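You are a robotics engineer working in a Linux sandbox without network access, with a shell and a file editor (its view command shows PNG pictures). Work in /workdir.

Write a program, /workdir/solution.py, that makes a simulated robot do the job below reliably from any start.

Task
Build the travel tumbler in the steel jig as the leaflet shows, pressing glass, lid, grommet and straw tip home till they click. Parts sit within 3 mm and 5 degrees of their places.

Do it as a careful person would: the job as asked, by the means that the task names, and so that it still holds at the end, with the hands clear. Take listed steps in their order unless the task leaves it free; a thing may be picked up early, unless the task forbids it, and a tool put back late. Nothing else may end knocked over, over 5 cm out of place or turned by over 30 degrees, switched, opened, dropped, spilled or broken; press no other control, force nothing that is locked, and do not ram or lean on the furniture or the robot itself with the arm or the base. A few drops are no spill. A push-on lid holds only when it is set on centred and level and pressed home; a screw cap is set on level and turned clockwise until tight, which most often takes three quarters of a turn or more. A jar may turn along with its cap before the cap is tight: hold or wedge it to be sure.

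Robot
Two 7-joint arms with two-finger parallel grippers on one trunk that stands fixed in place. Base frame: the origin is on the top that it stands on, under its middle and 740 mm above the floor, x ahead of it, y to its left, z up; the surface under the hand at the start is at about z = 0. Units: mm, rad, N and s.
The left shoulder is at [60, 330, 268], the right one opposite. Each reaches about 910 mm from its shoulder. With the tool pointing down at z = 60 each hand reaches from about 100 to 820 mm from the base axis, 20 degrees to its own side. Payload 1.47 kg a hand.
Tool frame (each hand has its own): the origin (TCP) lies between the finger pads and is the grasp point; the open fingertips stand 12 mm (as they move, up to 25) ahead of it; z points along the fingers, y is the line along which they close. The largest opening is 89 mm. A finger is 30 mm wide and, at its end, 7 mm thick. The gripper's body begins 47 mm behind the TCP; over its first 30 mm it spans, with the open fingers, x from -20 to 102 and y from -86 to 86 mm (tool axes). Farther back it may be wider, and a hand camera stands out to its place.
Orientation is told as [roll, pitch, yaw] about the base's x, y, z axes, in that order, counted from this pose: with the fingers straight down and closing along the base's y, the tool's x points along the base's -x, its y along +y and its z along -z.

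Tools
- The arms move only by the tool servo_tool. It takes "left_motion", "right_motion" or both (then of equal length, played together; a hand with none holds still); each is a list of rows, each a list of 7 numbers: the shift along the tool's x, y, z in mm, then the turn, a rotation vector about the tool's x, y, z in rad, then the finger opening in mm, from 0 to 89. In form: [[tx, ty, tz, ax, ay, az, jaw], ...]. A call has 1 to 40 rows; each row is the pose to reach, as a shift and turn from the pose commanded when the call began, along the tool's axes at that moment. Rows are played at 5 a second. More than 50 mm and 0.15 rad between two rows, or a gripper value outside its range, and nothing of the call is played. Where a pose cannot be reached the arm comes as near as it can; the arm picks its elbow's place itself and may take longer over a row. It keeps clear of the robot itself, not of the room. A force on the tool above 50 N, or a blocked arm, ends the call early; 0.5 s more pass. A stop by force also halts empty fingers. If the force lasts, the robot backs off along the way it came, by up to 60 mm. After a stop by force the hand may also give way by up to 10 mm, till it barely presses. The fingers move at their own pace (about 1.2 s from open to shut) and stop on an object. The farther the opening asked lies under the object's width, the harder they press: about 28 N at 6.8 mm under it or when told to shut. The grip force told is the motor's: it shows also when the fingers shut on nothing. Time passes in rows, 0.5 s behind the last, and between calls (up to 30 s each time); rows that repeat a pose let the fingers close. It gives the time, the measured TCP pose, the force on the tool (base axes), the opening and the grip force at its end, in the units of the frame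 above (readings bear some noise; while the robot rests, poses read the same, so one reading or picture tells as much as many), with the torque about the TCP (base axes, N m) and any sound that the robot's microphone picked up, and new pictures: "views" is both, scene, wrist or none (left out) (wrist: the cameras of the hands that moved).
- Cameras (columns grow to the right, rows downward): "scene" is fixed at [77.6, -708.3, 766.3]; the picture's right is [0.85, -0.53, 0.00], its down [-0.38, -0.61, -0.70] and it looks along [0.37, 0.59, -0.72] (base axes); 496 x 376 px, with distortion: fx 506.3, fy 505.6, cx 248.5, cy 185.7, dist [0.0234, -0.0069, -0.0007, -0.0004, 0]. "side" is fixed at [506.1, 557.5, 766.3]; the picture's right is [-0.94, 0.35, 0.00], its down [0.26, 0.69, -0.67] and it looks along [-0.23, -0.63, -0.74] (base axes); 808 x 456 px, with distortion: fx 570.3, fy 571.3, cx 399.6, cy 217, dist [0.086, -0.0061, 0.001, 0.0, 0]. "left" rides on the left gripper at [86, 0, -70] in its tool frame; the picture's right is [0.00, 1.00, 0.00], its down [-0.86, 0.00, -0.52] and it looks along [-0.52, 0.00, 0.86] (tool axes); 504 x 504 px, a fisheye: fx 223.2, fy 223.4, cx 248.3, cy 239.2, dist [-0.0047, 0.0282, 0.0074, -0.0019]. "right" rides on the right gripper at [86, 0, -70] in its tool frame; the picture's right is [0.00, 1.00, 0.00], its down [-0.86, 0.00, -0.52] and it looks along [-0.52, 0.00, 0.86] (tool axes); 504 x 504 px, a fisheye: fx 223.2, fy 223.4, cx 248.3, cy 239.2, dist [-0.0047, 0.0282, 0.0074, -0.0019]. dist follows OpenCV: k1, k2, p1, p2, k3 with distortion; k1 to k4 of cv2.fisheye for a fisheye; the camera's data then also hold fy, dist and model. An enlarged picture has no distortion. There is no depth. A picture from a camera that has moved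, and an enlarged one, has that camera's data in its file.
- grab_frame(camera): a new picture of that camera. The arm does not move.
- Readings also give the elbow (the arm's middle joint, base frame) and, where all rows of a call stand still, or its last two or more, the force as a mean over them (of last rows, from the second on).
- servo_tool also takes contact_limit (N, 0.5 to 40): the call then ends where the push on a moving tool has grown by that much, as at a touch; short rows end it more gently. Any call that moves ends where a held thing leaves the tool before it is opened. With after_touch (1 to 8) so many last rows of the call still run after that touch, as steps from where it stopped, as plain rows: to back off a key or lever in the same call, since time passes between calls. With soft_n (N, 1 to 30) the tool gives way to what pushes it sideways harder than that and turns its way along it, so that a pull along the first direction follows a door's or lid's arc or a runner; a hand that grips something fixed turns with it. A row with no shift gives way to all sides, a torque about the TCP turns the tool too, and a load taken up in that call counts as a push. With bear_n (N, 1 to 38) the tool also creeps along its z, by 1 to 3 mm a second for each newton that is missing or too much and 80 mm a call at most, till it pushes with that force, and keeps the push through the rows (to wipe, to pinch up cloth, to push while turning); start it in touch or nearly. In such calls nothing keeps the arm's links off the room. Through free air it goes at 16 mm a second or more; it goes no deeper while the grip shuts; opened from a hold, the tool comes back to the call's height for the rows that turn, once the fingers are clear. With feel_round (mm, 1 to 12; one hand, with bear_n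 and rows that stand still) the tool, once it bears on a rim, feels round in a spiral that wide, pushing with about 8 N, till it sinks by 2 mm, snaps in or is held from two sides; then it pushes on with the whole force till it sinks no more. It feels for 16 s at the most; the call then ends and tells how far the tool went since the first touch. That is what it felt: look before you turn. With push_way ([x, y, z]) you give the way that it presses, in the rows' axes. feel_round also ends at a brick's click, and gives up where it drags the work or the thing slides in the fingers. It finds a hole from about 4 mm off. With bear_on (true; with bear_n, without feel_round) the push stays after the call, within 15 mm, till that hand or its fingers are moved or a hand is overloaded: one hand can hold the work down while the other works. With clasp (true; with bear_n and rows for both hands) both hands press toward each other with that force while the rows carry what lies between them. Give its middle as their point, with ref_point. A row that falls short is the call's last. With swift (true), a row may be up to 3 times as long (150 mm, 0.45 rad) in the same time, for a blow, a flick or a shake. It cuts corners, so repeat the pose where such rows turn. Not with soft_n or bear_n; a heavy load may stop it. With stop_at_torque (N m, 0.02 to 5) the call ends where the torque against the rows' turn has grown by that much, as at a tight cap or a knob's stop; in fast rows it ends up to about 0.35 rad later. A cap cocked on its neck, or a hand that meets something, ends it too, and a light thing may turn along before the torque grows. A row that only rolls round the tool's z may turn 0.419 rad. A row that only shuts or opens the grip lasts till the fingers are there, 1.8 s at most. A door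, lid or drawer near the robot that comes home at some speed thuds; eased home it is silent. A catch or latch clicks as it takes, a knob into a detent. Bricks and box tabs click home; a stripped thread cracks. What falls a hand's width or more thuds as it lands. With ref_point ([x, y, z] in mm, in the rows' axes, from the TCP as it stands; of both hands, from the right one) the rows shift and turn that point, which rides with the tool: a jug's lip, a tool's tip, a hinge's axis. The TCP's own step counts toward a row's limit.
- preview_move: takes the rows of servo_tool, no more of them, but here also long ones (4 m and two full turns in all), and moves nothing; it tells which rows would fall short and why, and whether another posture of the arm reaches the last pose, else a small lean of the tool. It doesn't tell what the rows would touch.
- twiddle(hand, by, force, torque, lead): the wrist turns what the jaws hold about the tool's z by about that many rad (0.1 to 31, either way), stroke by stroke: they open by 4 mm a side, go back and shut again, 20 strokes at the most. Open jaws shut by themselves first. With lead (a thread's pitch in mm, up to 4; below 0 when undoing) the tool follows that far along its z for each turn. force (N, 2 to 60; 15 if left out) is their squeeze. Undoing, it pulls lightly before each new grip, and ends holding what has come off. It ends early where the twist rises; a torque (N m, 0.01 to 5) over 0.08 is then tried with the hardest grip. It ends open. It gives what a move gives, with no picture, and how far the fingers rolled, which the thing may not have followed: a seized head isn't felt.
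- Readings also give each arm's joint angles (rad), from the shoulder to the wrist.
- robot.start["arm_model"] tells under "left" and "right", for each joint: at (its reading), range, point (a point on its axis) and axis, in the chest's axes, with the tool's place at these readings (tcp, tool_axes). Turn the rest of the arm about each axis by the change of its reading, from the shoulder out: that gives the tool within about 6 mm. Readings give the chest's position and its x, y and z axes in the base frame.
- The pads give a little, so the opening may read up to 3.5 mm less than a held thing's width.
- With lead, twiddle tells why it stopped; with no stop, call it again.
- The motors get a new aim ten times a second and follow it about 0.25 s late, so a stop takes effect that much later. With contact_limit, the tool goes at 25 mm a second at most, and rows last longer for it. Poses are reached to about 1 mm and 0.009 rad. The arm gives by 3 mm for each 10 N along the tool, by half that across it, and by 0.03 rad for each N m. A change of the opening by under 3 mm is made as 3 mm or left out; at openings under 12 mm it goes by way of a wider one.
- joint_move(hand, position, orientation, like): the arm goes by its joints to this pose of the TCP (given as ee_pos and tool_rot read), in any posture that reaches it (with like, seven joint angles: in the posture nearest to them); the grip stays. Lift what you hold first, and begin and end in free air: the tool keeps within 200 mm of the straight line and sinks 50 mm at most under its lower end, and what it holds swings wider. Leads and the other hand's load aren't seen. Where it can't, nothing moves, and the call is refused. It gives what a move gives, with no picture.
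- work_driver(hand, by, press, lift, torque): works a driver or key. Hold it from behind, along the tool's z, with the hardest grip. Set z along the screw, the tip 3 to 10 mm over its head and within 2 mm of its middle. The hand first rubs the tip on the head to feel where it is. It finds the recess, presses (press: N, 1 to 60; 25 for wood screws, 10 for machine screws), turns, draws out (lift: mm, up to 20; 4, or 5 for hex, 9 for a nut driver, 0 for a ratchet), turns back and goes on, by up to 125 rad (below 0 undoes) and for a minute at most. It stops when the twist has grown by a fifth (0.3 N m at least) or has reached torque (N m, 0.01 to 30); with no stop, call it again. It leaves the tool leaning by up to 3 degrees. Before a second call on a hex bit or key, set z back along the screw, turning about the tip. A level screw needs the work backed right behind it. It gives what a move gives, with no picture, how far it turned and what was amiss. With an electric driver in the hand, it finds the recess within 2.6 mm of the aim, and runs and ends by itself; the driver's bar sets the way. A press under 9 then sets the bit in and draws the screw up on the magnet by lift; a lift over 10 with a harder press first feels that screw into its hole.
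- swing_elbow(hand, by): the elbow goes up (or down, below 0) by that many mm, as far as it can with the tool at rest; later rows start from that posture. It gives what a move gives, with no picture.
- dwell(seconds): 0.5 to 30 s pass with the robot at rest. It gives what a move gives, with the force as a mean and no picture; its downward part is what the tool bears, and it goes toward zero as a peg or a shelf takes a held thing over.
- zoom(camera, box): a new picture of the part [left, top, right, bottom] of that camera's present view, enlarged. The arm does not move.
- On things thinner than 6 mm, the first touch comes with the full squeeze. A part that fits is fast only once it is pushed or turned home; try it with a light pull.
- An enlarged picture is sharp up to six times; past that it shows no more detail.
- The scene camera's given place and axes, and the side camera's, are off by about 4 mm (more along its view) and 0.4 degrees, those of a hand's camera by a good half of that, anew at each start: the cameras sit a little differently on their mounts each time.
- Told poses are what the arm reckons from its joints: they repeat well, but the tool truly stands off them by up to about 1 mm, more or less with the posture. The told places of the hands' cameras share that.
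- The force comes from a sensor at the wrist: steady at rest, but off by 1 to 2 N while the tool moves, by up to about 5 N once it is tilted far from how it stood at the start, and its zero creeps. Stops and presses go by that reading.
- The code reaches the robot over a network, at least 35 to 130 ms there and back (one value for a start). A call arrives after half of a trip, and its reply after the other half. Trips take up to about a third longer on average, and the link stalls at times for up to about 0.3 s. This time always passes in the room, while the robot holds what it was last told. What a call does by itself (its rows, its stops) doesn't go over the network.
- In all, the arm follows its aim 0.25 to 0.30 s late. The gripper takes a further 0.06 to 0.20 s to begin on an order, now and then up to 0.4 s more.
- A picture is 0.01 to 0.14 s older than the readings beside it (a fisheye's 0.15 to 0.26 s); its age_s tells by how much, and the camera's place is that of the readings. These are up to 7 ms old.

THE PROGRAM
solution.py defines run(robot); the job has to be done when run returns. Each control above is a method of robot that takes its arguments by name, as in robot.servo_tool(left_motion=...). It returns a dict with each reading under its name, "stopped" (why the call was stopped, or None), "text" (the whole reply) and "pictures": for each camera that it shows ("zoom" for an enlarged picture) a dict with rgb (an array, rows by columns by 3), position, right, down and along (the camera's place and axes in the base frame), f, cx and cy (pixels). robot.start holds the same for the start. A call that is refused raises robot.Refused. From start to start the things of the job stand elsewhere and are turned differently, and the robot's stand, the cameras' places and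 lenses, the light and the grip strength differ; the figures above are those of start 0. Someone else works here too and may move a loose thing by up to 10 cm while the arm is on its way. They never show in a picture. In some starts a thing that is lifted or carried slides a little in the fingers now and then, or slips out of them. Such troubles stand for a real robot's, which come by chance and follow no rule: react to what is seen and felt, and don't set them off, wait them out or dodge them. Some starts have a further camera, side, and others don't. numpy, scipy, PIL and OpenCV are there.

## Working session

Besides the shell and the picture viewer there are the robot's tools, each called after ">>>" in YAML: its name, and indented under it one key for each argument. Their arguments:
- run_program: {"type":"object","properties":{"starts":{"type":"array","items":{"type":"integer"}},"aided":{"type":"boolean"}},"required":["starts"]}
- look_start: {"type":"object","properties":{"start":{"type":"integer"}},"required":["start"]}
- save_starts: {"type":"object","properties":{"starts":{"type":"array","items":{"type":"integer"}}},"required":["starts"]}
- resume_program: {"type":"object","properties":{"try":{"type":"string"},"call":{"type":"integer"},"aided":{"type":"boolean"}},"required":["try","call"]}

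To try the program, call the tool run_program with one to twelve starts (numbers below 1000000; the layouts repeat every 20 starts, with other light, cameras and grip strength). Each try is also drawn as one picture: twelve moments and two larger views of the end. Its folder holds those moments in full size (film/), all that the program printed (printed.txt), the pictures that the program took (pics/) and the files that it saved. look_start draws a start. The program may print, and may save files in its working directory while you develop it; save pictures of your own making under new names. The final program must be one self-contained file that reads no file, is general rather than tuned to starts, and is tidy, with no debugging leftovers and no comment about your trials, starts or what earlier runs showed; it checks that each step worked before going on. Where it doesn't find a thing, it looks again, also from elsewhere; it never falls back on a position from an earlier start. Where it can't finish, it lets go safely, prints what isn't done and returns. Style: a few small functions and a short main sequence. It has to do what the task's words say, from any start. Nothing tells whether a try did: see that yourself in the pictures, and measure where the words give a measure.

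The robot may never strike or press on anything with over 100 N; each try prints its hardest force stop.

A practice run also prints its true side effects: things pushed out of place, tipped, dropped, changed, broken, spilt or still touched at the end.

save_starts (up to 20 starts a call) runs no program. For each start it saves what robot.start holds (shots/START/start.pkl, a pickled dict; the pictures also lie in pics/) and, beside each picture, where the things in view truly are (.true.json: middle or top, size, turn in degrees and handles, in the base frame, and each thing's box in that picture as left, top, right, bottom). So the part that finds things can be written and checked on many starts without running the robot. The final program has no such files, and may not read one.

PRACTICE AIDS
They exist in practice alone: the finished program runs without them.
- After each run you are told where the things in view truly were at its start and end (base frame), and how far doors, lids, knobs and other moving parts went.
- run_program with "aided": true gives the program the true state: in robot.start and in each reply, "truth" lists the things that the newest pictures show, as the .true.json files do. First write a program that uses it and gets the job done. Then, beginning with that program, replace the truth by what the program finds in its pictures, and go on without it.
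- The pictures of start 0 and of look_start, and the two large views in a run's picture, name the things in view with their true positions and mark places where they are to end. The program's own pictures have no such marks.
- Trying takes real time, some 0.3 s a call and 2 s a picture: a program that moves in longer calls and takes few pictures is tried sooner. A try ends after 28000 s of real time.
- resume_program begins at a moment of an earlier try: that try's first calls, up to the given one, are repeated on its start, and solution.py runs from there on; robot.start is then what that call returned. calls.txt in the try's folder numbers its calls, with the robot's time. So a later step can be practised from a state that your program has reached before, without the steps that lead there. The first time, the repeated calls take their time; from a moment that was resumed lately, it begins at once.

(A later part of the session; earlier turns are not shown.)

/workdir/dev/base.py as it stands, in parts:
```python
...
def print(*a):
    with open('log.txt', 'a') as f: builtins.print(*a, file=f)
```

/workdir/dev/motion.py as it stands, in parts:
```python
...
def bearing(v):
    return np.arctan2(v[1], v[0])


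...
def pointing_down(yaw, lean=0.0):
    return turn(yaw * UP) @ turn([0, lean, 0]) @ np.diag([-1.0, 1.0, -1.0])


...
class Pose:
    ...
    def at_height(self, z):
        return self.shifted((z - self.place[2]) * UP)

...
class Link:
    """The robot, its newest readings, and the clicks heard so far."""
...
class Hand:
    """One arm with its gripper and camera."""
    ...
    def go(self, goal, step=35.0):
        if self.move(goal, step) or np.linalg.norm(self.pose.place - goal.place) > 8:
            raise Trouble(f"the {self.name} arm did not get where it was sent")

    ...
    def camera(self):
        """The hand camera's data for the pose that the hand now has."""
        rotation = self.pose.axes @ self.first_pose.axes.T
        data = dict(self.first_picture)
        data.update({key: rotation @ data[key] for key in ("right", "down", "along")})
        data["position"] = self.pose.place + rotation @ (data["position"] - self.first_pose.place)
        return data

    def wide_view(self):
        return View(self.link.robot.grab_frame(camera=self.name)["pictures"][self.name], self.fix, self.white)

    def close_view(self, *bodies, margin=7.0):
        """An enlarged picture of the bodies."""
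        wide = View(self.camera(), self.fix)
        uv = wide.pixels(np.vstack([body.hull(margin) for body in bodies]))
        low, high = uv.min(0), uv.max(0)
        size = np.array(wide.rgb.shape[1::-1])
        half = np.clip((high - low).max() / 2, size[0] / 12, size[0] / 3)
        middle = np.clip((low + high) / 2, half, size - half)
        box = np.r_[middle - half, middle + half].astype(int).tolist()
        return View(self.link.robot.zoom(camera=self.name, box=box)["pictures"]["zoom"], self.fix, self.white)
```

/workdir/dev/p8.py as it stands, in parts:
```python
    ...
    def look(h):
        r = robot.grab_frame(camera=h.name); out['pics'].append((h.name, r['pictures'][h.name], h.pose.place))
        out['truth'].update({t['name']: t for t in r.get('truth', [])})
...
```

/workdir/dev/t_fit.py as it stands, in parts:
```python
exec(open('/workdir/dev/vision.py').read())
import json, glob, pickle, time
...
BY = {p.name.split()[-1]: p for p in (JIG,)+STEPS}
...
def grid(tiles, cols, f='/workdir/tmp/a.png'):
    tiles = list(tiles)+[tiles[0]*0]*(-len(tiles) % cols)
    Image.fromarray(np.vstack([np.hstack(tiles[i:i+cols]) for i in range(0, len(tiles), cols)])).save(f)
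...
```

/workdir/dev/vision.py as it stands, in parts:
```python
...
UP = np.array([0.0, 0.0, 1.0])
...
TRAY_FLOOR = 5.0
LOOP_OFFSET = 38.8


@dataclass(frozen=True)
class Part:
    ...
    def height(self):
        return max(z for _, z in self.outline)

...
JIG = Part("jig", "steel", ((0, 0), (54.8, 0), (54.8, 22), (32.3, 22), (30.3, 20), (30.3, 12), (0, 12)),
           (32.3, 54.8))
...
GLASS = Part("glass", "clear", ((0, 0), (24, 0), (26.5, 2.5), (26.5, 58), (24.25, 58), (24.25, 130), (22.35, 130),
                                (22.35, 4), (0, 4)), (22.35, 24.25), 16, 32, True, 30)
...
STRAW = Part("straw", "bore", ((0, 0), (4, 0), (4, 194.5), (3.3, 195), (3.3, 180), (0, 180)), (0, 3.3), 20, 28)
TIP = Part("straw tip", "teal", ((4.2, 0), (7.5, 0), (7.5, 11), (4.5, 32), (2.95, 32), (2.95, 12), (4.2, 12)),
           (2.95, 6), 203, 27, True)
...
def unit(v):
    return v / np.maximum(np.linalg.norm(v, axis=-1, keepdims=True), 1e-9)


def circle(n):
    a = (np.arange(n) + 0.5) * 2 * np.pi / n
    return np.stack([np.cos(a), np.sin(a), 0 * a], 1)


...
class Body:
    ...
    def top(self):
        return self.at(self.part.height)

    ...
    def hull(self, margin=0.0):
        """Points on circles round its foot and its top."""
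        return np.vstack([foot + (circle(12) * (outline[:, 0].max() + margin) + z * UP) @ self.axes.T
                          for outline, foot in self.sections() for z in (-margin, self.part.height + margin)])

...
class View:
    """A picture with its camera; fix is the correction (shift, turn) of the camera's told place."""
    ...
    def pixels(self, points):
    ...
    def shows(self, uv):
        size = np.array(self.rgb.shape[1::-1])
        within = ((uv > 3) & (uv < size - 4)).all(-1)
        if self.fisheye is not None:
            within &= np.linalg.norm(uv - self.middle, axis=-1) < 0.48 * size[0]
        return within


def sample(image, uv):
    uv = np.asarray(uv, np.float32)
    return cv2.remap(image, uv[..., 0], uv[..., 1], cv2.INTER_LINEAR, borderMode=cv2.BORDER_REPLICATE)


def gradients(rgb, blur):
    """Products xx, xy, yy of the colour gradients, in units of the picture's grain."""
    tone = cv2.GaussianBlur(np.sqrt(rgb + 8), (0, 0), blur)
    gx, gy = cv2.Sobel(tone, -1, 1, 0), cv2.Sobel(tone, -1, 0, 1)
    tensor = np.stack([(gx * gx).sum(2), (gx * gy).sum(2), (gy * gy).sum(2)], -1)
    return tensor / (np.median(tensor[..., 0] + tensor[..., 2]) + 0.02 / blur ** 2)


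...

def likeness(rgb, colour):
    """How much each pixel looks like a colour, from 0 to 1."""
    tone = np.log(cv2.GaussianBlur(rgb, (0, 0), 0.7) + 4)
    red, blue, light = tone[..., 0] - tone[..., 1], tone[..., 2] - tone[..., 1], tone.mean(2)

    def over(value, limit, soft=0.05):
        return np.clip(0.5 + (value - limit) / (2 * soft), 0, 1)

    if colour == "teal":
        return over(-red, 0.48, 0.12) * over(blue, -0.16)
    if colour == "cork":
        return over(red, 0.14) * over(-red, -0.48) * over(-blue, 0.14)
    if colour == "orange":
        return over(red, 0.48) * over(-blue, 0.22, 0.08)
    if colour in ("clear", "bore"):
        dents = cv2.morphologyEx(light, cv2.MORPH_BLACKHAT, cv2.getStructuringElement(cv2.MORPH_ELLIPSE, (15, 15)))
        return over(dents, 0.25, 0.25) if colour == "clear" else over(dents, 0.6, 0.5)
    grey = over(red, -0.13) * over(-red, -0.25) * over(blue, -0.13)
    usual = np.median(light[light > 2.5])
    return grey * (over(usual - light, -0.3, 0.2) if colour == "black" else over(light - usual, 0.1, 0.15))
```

View /workdir/tmp/a.png

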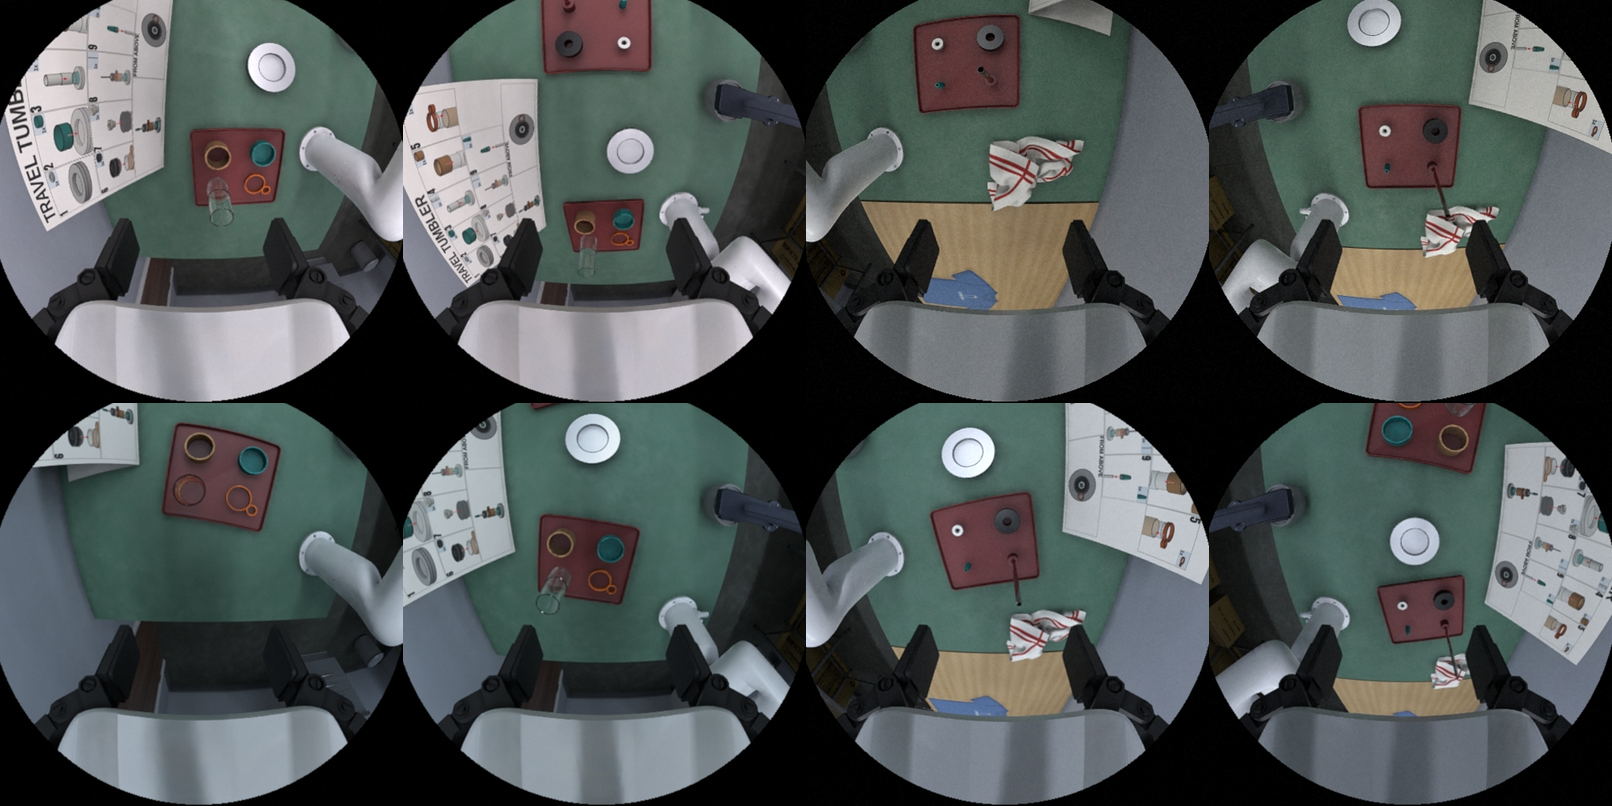

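```bash
cd /workdir && cat > dev/finder.py <<'E'


def annulus(inner, outer, size):
    """A kernel that averages over a ring, and the directions outward from its middle."""
    x, y = np.mgrid[-size:size + 1, -size:size + 1] * BENCH_STEP
    r = np.hypot(x, y)
    ring = np.clip((r - inner) / BENCH_STEP + 0.5, 0, 1) * np.clip((outer - r) / BENCH_STEP + 0.5, 0, 1)
    return (ring / ring.sum()).astype(np.float32), np.arctan2(y, x).astype(np.float32)


def from_above(view, image, z):
    """An image laid out on the bench's grid at a height, and where it is seen there."""
    uv = view.pixels(BENCH + np.float32(z) * UP)
    return sample(image, uv), view.shows(uv)


def edge_field(view, z):
    """Edges on the bench's grid at a height: their strength, times cosine and sine of twice their direction."""
    rgb, seen = from_above(view, view.rgb, z)
    tensor = gradients(rgb, 0.8, seen)
    field = np.stack([tensor[..., 2] - tensor[..., 0], 2 * tensor[..., 1]], -1)
    size = np.linalg.norm(field, axis=-1, keepdims=True) + 1e-6
    return field / (size + 4 * np.sqrt(size)), seen


def rim_score(field, radius):
    ring, way = annulus(radius - 0.8, radius + 0.8, int(radius / BENCH_STEP) + 2)
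    return sum(cv2.filter2D(field[..., i], -1, ring * wave(2 * way)) for i, wave in enumerate((np.cos, np.sin)))


def score_map(view, part):
    """How much the view speaks for an upright part at each point of the bench's grid."""
    floor = TRAY_FLOOR * (part is not JIG)
    field, seen = edge_field(view, floor + part.height)
    colour = from_above(view, likeness(view.rgb, part.colour), floor + part.height)[0]
    size = int(part.radius / BENCH_STEP) + 8
    kernel = annulus(*part.top, size)[0] - 0.7 * annulus(part.radius + 3, part.radius + 10, size)[0]
    score = cv2.filter2D(colour, -1, kernel) + (rim_score(field, part.top[0]) + rim_score(field, part.top[1])) / 2
    if part is GLASS:
        score += 2 * rim_score(edge_field(view, floor + 58)[0], 25.5) - 0.5
    if part is STRAW:
        rods = 0
        for z in range(50, 200, 25):
            field = edge_field(view, z)[0]
            across = bearing(np.moveaxis(BENCH - view.eye, -1, 0)) + np.pi / 2
            flank = (field[..., 0] * np.cos(2 * across) + field[..., 1] * np.sin(2 * across)).astype(np.float32)
            rods += cv2.filter2D(flank, -1, annulus(0, 6, 5)[0]) / 6
        score = cv2.dilate(score, np.ones((5, 5))) * 0.5 + 2 * rods
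    tray = cv2.blur(from_above(view, likeness(view.rgb, "tray"), floor)[0], (2 * size + 9,) * 2)
    return (score + 0.3 * np.minimum(tray / 0.4, 1) * (part is not JIG)) * seen, seen


def candidates(views, part, count=3):
    """The likeliest places of a part, with their scores."""
    scores, seen = zip(*(score_map(view, part) for view in views))
    total = sum(scores) / np.maximum(sum(seen), 1.3)
    found = []
    for _ in range(count):
        best = np.unravel_index(np.argmax(total), total.shape)
        found.append((BENCH[best].astype(float), total[best]))
        total[np.linalg.norm(BENCH - BENCH[best], axis=-1) < 20] = -1
    return found
E
python - <<'E'
s=open('/workdir/dev/vision.py').read()
s=s.replace('''LOOP_OFFSET = 38.8
''','''LOOP_OFFSET = 38.8
BENCH_STEP = 1.5
BENCH = np.moveaxis(np.mgrid[130:540:BENCH_STEP, -520:580:BENCH_STEP, 0:1], 0, -1)[:, :, 0].astype(np.float32)
''')
s=s.replace('def gradients(rgb, blur):','def gradients(rgb, blur, seen=slice(None)):')
s=s.replace("np.median(tensor[..., 0] + tensor[..., 2])","np.median((tensor[..., 0] + tensor[..., 2])[seen])")
s=s.replace('''    if colour == "cork":''','''    if colour == "tray":
        return over(red, 0.35, 0.1) * over(blue, -0.17)
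    if colour == "cork":''')
open('/workdir/dev/vision.py','w').write(s)
E
cat > dev/t_find.py <<'E'
import sys
exec(open('/workdir/dev/t_fit.py').read().split("if __name__")[0])
exec(open('/workdir/dev/motion.py').read()); exec(open('/workdir/dev/finder.py').read())
def centre(t):
    c = np.array([*t['centre'][:2], 0.]); a = np.radians(t['yaw'])
    return c - 11.5*np.array([np.cos(a), np.sin(a), 0])*('ring' in t['name'])
def load(f):
    D = pickle.load(open(f, 'rb')); W = dict(zip(('left', 'right'), D['white']))
    return [View(p, white=W[n]) for n, p, _ in D['pics']], {k.split()[-1]: t for k, t in D['truth'].items()}
if __name__ == '__main__':
  for f in sorted(glob.glob('/workdir/runs/01[34]_start*/look.pkl')):
    views, T = load(f); out = []; t0 = time.time()
    for k, p in BY.items():
        vs = views if k == 'jig' else views[:2] if k in ('boot', 'glass', 'band', 'ring') else views[2:]
        c = candidates(vs, p); d = [np.linalg.norm(x-centre(T[k])) for x, _ in c]
        i = int(np.argmin(d)); other = max(s for j, (_, s) in enumerate(c) if j != i)
        out.append('%s%s %.0f %.2f/%.2f' % (k[:4], '' if i == 0 and d[0] < 10 else '!!', d[i], c[i][1], other))
    print(f.split('/')[3][4:], ' | '.join(out), '%.1fs' % (time.time()-t0))
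E
python dev/t_find.py
```

```text
start0 jig 0 1.47/0.91 | boot 4 1.56/1.03 | glas 4 1.42/1.13 | band 5 1.88/0.87 | ring 3 1.68/0.97 | lid 0 1.92/1.12 | grom 2 2.06/0.68 | stra 4 1.88/1.46 | tip!! 12 0.74/0.79 4.5s
start1 jig 2 1.70/0.69 | boot 6 1.55/0.99 | glas!! 102 1.53/0.76 | band 5 1.88/0.86 | ring 6 1.68/0.86 | lid 2 1.99/1.09 | grom 2 2.01/0.91 | stra 4 1.92/1.02 | tip!! 12 0.83/0.77 4.0s
start2 jig 1 1.64/0.74 | boot 6 1.34/0.86 | glas!! 101 1.24/0.85 | band 2 1.77/0.76 | ring 2 1.56/0.74 | lid 0 1.95/0.87 | grom 0 2.09/0.87 | stra 2 1.82/1.16 | tip 1 0.88/0.76 4.5s
start3 jig 2 1.60/0.63 | boot 8 1.54/0.96 | glas!! 2 0.82/1.17 | band 4 1.80/0.88 | ring 6 1.67/0.82 | lid 6 1.93/0.86 | grom 5 2.11/0.91 | stra 5 1.70/1.05 | tip 5 0.89/0.75 4.1s
start4 jig 0 1.76/0.86 | boot 3 1.63/1.00 | glas!! 2 1.16/1.23 | band 0 1.94/0.92 | ring 1 1.84/0.92 | lid 2 1.79/0.97 | grom 1 2.04/0.67 | stra 4 1.87/1.38 | tip!! 12 0.80/0.77 4.0s
start5 jig 2 1.66/0.93 | boot 2 1.50/0.95 | glas!! 3 0.87/1.29 | band 0 1.89/0.83 | ring 2 1.71/0.83 | lid 2 1.84/0.92 | grom 2 2.06/0.84 | stra 0 1.75/1.13 | tip!! 2 0.73/0.75 4.1s
start6 jig 1 1.80/0.89 | boot 4 1.43/0.98 | glas!! 99 1.45/1.29 | band 2 1.84/0.82 | ring 1 1.58/0.87 | lid 1 2.01/1.11 | grom 2 2.15/0.85 | stra 1 1.92/1.24 | tip 1 0.83/0.80 4.0s
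start7 jig 2 1.61/0.67 | boot 6 1.66/1.00 | glas!! 6 0.95/1.30 | band 4 1.98/0.87 | ring 4 1.85/0.91 | lid 4 1.98/1.09 | grom 3 2.10/0.87 | stra 2 1.93/1.12 | tip!! 14 0.72/0.77 4.2s
start8 jig 3 1.79/0.79 | boot 2 1.59/1.04 | glas 6 1.33/1.19 | band 2 1.97/0.88 | ring 2 1.86/0.93 | lid 5 1.92/0.97 | grom 6 2.16/0.73 | stra 5 2.08/1.56 | tip!! 10 0.82/0.81 4.2s
start9 jig 2 1.81/0.74 | boot 2 1.67/0.99 | glas 2 1.55/1.16 | band 2 1.97/0.91 | ring 2 1.83/0.98 | lid 4 1.91/1.21 | grom 2 2.06/0.68 | stra 4 1.99/1.36 | tip!! 94 0.76/0.78 4.5s
```

```bash
cd /workdir && cat > dev/t2.py <<'E'
exec(open('/workdir/dev/t_find.py').read().split("if __name__")[0])
tiles=[]
for s in (1,2,3,5,7,6):
    views,T=load(f'/workdir/runs/013_start{s}/look.pkl')
    c=centre(T['glass']); i,j=((c[:2]-BENCH[0,0,:2])/BENCH_STEP).astype(int)
    for v in views[:2]:
        for z in (135,63):
            rgb,_=from_above(v,v.rgb,z); f,_=edge_field(v,z)
            sl=np.s_[i-40:i+40,j-40:j+40]
            tiles.append(cv2.resize((255*np.clip(rgb[sl]/200,0,1)**.7).astype(np.uint8),(200,200),interpolation=cv2.INTER_CUBIC))
            print(s,z,[round(float(rim_score(f,r)[i-6:i+6,j-6:j+6].max()),2) for r in (21,22.3,23.3,24.3,25.5,26.5,28)], end=' | ')
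        print()
grid(tiles,8)
E
python dev/t2.py
```

```text
Traceback (most recent call last):
  File "/workdir/dev/t2.py", line 1, in <module>
    exec(open('/workdir/dev/t_find.py').read().split("if __name__")[0])
    ~~~~^^^^^^^^^^^^^^^^^^^^^^^^^^^^^^^^^^^^^^^^^^^^^^^^^^^^^^^^^^^^^^^
  File "<string>", line 2
    exec(open('/workdir/dev/t_fit.py').read().split("
                                                    ^
SyntaxError: unterminated string literal (detected at line 2)
```

View /workdir/tmp/a.png

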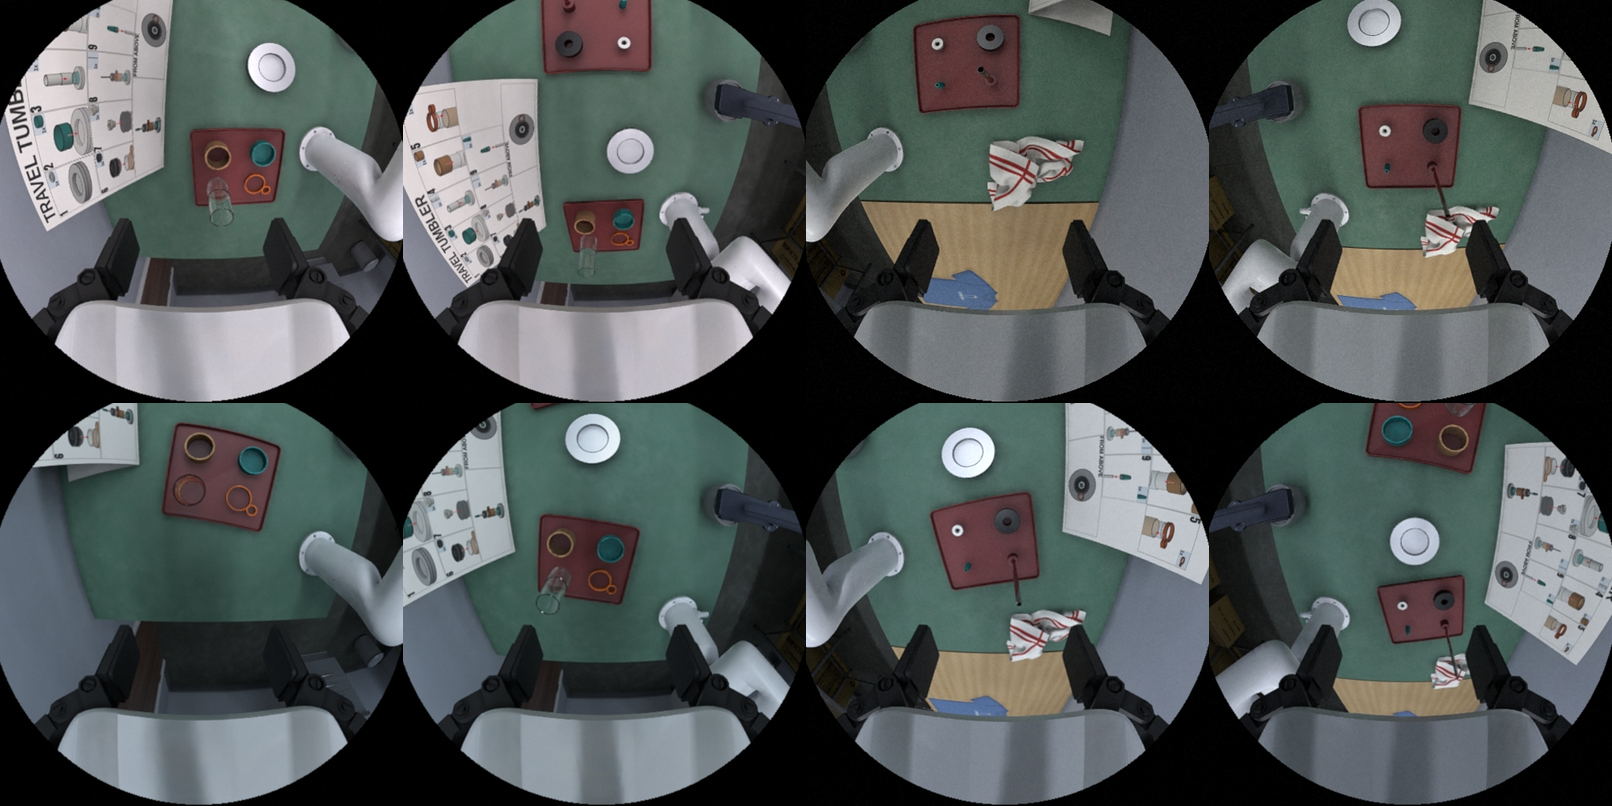

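```bash
cd /workdir && python - <<'E'
s=open('dev/t_fit.py').read().split("if __name__")[0]
s=s.replace("exec(open('/workdir/dev/vision.py').read())","import sys\nfor _f in ('vision', 'finder', 'motion'): exec(open(f'/workdir/dev/{_f}.py').read())")
t=open('dev/t_find.py').read()
s+=t[t.index('def centre'):t.index("if __name__ == '__main__'")]
open('dev/tl.py','w').write(s)
open('dev/t_find.py','w').write("from tl import *\n"+t[t.index("if __name__ == '__main__'"):])
u=open('dev/t2.py').read().split('\n',1)[1]
open('dev/t2.py','w').write("from tl import *\n"+u)
E
python dev/t2.py
```

```text
1 135 [0.41, 0.31, 0.3, 0.25, 0.23, 0.18, 0.09] | 1 63 [0.26, 0.28, 0.27, 0.27, 0.21, 0.25, 0.26] | 
1 135 [0.18, 0.19, 0.2, 0.18, 0.16, 0.16, 0.13] | 1 63 [0.22, 0.18, 0.18, 0.21, 0.2, 0.19, 0.16] | 
2 135 [0.44, 0.42, 0.4, 0.3, 0.27, 0.21, 0.16] | 2 63 [0.23, 0.2, 0.18, 0.22, 0.27, 0.26, 0.23] | 
2 135 [0.17, 0.17, 0.17, 0.18, 0.13, 0.13, 0.1] | 2 63 [0.15, 0.16, 0.21, 0.23, 0.25, 0.24, 0.16] | 
3 135 [0.45, 0.43, 0.43, 0.36, 0.38, 0.36, 0.23] | 3 63 [0.3, 0.25, 0.25, 0.32, 0.38, 0.36, 0.35] | 
3 135 [0.29, 0.27, 0.29, 0.27, 0.28, 0.3, 0.24] | 3 63 [0.22, 0.25, 0.25, 0.27, 0.23, 0.22, 0.17] | 
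5 135 [0.51, 0.55, 0.5, 0.37, 0.35, 0.34, 0.32] | 5 63 [0.4, 0.41, 0.44, 0.45, 0.45, 0.43, 0.39] | 
5 135 [0.33, 0.32, 0.32, 0.29, 0.27, 0.29, 0.2] | 5 63 [0.19, 0.2, 0.24, 0.27, 0.25, 0.24, 0.18] | 
7 135 [0.45, 0.5, 0.52, 0.43, 0.42, 0.35, 0.28] | 7 63 [0.44, 0.51, 0.46, 0.47, 0.44, 0.49, 0.5] | 
7 135 [0.31, 0.33, 0.32, 0.31, 0.29, 0.28, 0.19] | 7 63 [0.28, 0.26, 0.23, 0.29, 0.29, 0.27, 0.2] | 
6 135 [0.35, 0.42, 0.42, 0.32, 0.31, 0.27, 0.24] | 6 63 [0.27, 0.34, 0.32, 0.29, 0.32, 0.32, 0.31] | 
6 135 [0.25, 0.25, 0.22, 0.19, 0.17, 0.2, 0.14] | 6 63 [0.25, 0.26, 0.25, 0.22, 0.2, 0.18, 0.14] | 
```

View /workdir/tmp/a.png

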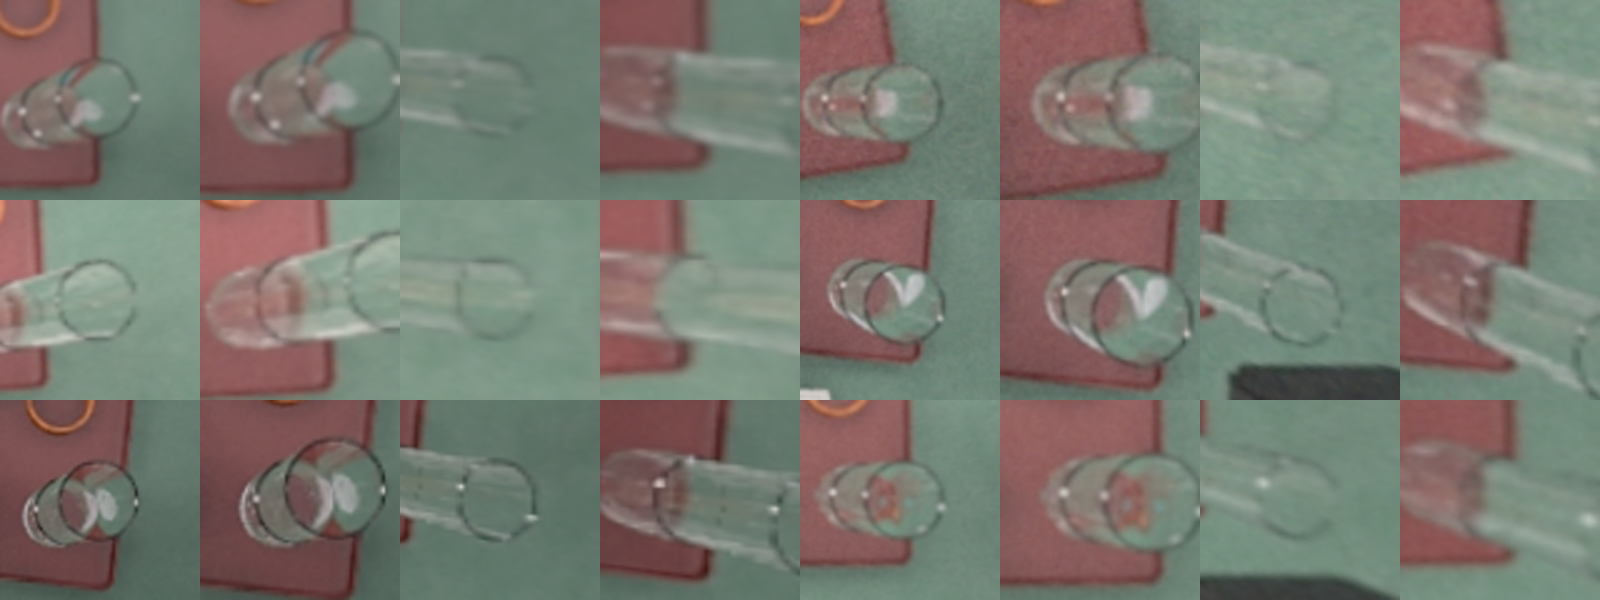

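```bash
cd /workdir && python - <<'E'
s=open('/workdir/dev/vision.py').read()
s=s.replace('''BENCH_STEP = 1.5
BENCH = np.moveaxis(np.mgrid[130:540:BENCH_STEP, -520:580:BENCH_STEP, 0:1], 0, -1)[:, :, 0].astype(np.float32)
''','')
s=s[:s.index('def likeness')].rstrip()+'\n'
open('/workdir/dev/vision.py','w').write(s)
s=open('/workdir/dev/motion.py').read()
s=s.replace('''    def close_view(self, *bodies, margin=7.0):
        """An enlarged picture of the bodies."""
        wide = View(self.camera(), self.fix)
        uv = wide.pixels(np.vstack([body.hull(margin) for body in bodies]))''','''    def close_view(self, *points):
        """An enlarged picture that takes in the points."""
        wide = View(self.camera(), self.fix)
        uv = wide.pixels(np.vstack(points))''')
open('/workdir/dev/motion.py','w').write(s)
E
cat > dev/finder.py <<'E'


def likeness(rgb, colour):
    """How much each pixel of a plan looks like a colour, from 0 to 1."""
    tone = np.log(cv2.GaussianBlur(rgb, (0, 0), 0.7) + 4)
    red, blue, light = tone[..., 0] - tone[..., 1], tone[..., 2] - tone[..., 1], tone.mean(2)

    def over(value, limit, soft=0.05):
        return np.clip(0.5 + (value - limit) / (2 * soft), 0, 1)

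    if colour == "teal":
        return over(-red, 0.48, 0.12) * over(blue, -0.16)
    if colour == "tray":
        return over(red, 0.35, 0.1) * over(blue, -0.17)
    if colour == "cork":
        return over(red, 0.14) * over(-red, -0.48) * over(-blue, 0.14)
    if colour == "orange":
        return over(red, 0.48) * over(-blue, 0.22, 0.08)
    if colour in ("clear", "bore"):
        size, depth = (5, 0.1) if colour == "clear" else (11, 0.6)
        return over(cv2.morphologyEx(light, cv2.MORPH_BLACKHAT, np.ones((size, size))), depth, 0.8 * depth)
    grey = over(red, -0.13) * over(-red, -0.25) * over(blue, -0.13)
    usual = np.median(light[light > 2.5])
    return grey * (over(usual - light, -0.3, 0.2) if colour == "black" else over(light - usual, 0.1, 0.15))


class Plan:
    """A grid on the bench, onto which views are laid at any height."""

    def __init__(self, middle, half_x, half_y, step):
        self.step = step
        grid = np.mgrid[-half_x:half_x:step, -half_y:half_y:step, 0:1][..., 0]
        self.points = (np.moveaxis(grid, 0, -1) + middle * [1, 1, 0]).astype(np.float32)

    def lay(self, view, z):
        uv = view.pixels(self.points + z * UP)
        return sample(cv2.GaussianBlur(view.rgb, (0, 0), 0.6), uv), view.shows(uv)

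    def round_mean(self, image, inner, outer, wave=np.ones_like):
        """The mean over a ring about each point, weighted by a wave of twice the angle."""
        size = int(outer / self.step) + 2
        x, y = np.mgrid[-size:size + 1, -size:size + 1]
        r = np.hypot(x, y)
        ring = np.clip(r - inner / self.step + 0.5, 0, 1) * np.clip(outer / self.step - r + 0.5, 0, 1)
        return cv2.filter2D(image.astype(np.float32), -1, ring / ring.sum() * wave(2 * np.arctan2(y, x)))

    def edges(self, view, z):
        """Edge strength at a height, times the cosine and the sine of twice the edge's direction."""
        rgb, seen = self.lay(view, z)
        tensor = gradients(rgb, 0.8, seen if seen.any() else ~seen)
        field = np.array([tensor[..., 2] - tensor[..., 0], 2 * tensor[..., 1]])
        size = np.linalg.norm(field, axis=0) + 1e-6
        return field / (size + 4 * np.sqrt(size))

    def colour(self, view, colour, z):
        rgb, seen = self.lay(view, z)
        return likeness(rgb, colour) * seen

    def face_score(self, view, colour, z, inner, outer):
        """How well a ring of a colour, with other colours round it, shows about each point."""
        shade = self.colour(view, colour, z)
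        return self.round_mean(shade, inner, outer) - 0.7 * self.round_mean(shade, outer + 3, outer + 10)

    def rim_score(self, view, z, *radii):
        field = self.edges(view, z)
        return np.mean([self.round_mean(field[0], r - 0.8, r + 0.8, np.cos)
                        + self.round_mean(field[1], r - 0.8, r + 0.8, np.sin) for r in radii], 0)

    def rod_score(self, view, z):
        """How well flanks that run away from the camera's foot point show near each point."""
        field, away = self.edges(view, z), 2 * bearing(np.moveaxis(self.points - view.eye, -1, 0))
        return self.round_mean(-field[0] * np.cos(away) - field[1] * np.sin(away), 0, 6)

    def score(self, view, part):
        """How much a view speaks for the part standing at each point, from 0 to about 1."""
        top = part.height + TRAY_FLOOR * (part is not JIG)
        if part is TIP:
            return np.mean([self.face_score(view, part.colour, z, 0, 6) for z in (12, 22, 32)], 0)
        face = self.face_score(view, part.colour, top, *part.top)
        if part is GLASS:
            return face + self.face_score(view, part.colour, TRAY_FLOOR + 58, 24.25, 26.5)
        if part is STRAW:
            rod = np.mean([self.rod_score(view, z) for z in range(50, 200, 35)], 0)
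            return 0.4 * cv2.dilate(face, np.ones((7, 7))) + rod
        return 0.6 * (face + self.rim_score(view, top, *part.top))

    def likeliest(self, views, part, count=3):
        """The best places for a part, each with its score."""
        seen = [self.lay(view, part.height)[1] for view in views]
        scores = [cv2.dilate(self.score(view, part), np.ones((3, 3))) * shown for view, shown in zip(views, seen)]
        total = cv2.GaussianBlur(sum(np.sqrt(np.maximum(s, 0)) for s in scores) / np.maximum(sum(seen), 1.3), (0, 0), 1)
        found = []
        for _ in range(count):
            best = np.unravel_index(np.argmax(total), total.shape)
            found.append((self.points[best].astype(float), total[best] ** 2))
            total[np.linalg.norm(self.points - self.points[best], axis=-1) < 20] = 0
        return found

    def share(self, views, colour):
        """How much of a colour the views that see each point show there."""
        seen = sum(self.lay(view, 0)[1] for view in views)
        return (sum(self.colour(view, colour, 0) for view in views) / np.maximum(seen, 1)).astype(np.float32)


def find_trays(plan, views):
    """The middles of the two red trays, the left one first."""
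    red = cv2.GaussianBlur(plan.share(views, "tray"), (0, 0), 70 / plan.step, borderType=cv2.BORDER_CONSTANT)
    middles = []
    for _ in range(2):
        middles.append(plan.points[np.unravel_index(np.argmax(red), red.shape)].astype(float))
        red[np.linalg.norm(plan.points - middles[-1], axis=-1) < 230] = 0
    return sorted(middles, key=lambda middle: -middle[1])


def find_leaflet(plan, views):
    """The two ends of the leaflet's front foot edge, the right one first, or None."""
    paper = cv2.morphologyEx(np.uint8(plan.share(views, "white") > 0.6), cv2.MORPH_CLOSE, np.ones((3, 3)))
    _, labels, sizes, _ = cv2.connectedComponentsWithStats(paper)
    if len(sizes) < 2 or sizes[1:, cv2.CC_STAT_AREA].max() * plan.step ** 2 < 15000:
        return None
    sheet = labels == 1 + np.argmax(sizes[1:, cv2.CC_STAT_AREA])
    columns = np.flatnonzero(sheet.any(0))
    front = plan.points[sheet.argmax(0)[columns], columns].astype(float)
    lines = [(front[i], unit(front[j] - front[i])) for i in range(0, len(front), 8) for j in range(i + 24, len(front), 8)]
    on_edge = max((np.abs(np.cross(front - start, way)[:, 2]) < 5 for start, way in lines), key=np.sum)
    return front[on_edge][[0, -1]]
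E
cat > dev/p8.py <<'E'

import pickle
def run(robot):
    link = Link(robot)
    hands = Hand(link, "left", 1), Hand(link, "right", -1)
    out = {'truth': {}}
    for p in ('scene', 'left'): out['truth'].update({t['name']: t for t in robot.grab_frame(camera=p).get('truth', [])})
    def post(h, x, y): return Pose(np.array([x, y, 330.]), pointing_down(h.easy_yaw))
    wide = [View(h.first_picture, h.fix, h.white) for h in hands]
    for h in hands:
        h.go(h.aim.at_height(max(330, h.aim.place[2])))
    for h in sorted(hands, key=lambda h: -h.side*h.aim.place[1]):
        h.go(post(h, 350, 250*h.side))
    wide += [h.wide_view() for h in hands]
    plan = Plan(np.array([400., 0, 0]), 260, 600, 2.0)
    trays = find_trays(plan, wide)
    close = []
    for h in hands: h.go(post(h, 350, 480*h.side))
    for h, c in zip(hands, trays):
        for dx, dy in ((0, 66), (80, -44)):
            h.go(post(h, max(c[0]-40, 290)+dx, c[1]+h.side*dy))
            close.append(h.close_view(c+135*circle(12), c+110*circle(12)+150*UP))
        h.go(post(h, 350, 480*h.side))
    out.update(wide=[v.__dict__ for v in wide], close=[v.__dict__ for v in close], trays=trays)
    pickle.dump(out, open('look.pkl', 'wb'))
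E
cat dev/vision.py dev/finder.py dev/motion.py dev/p8.py > solution.py; python -c "import solution"; rm -f runs/013*/look.pkl
```

```text
(no output)
```

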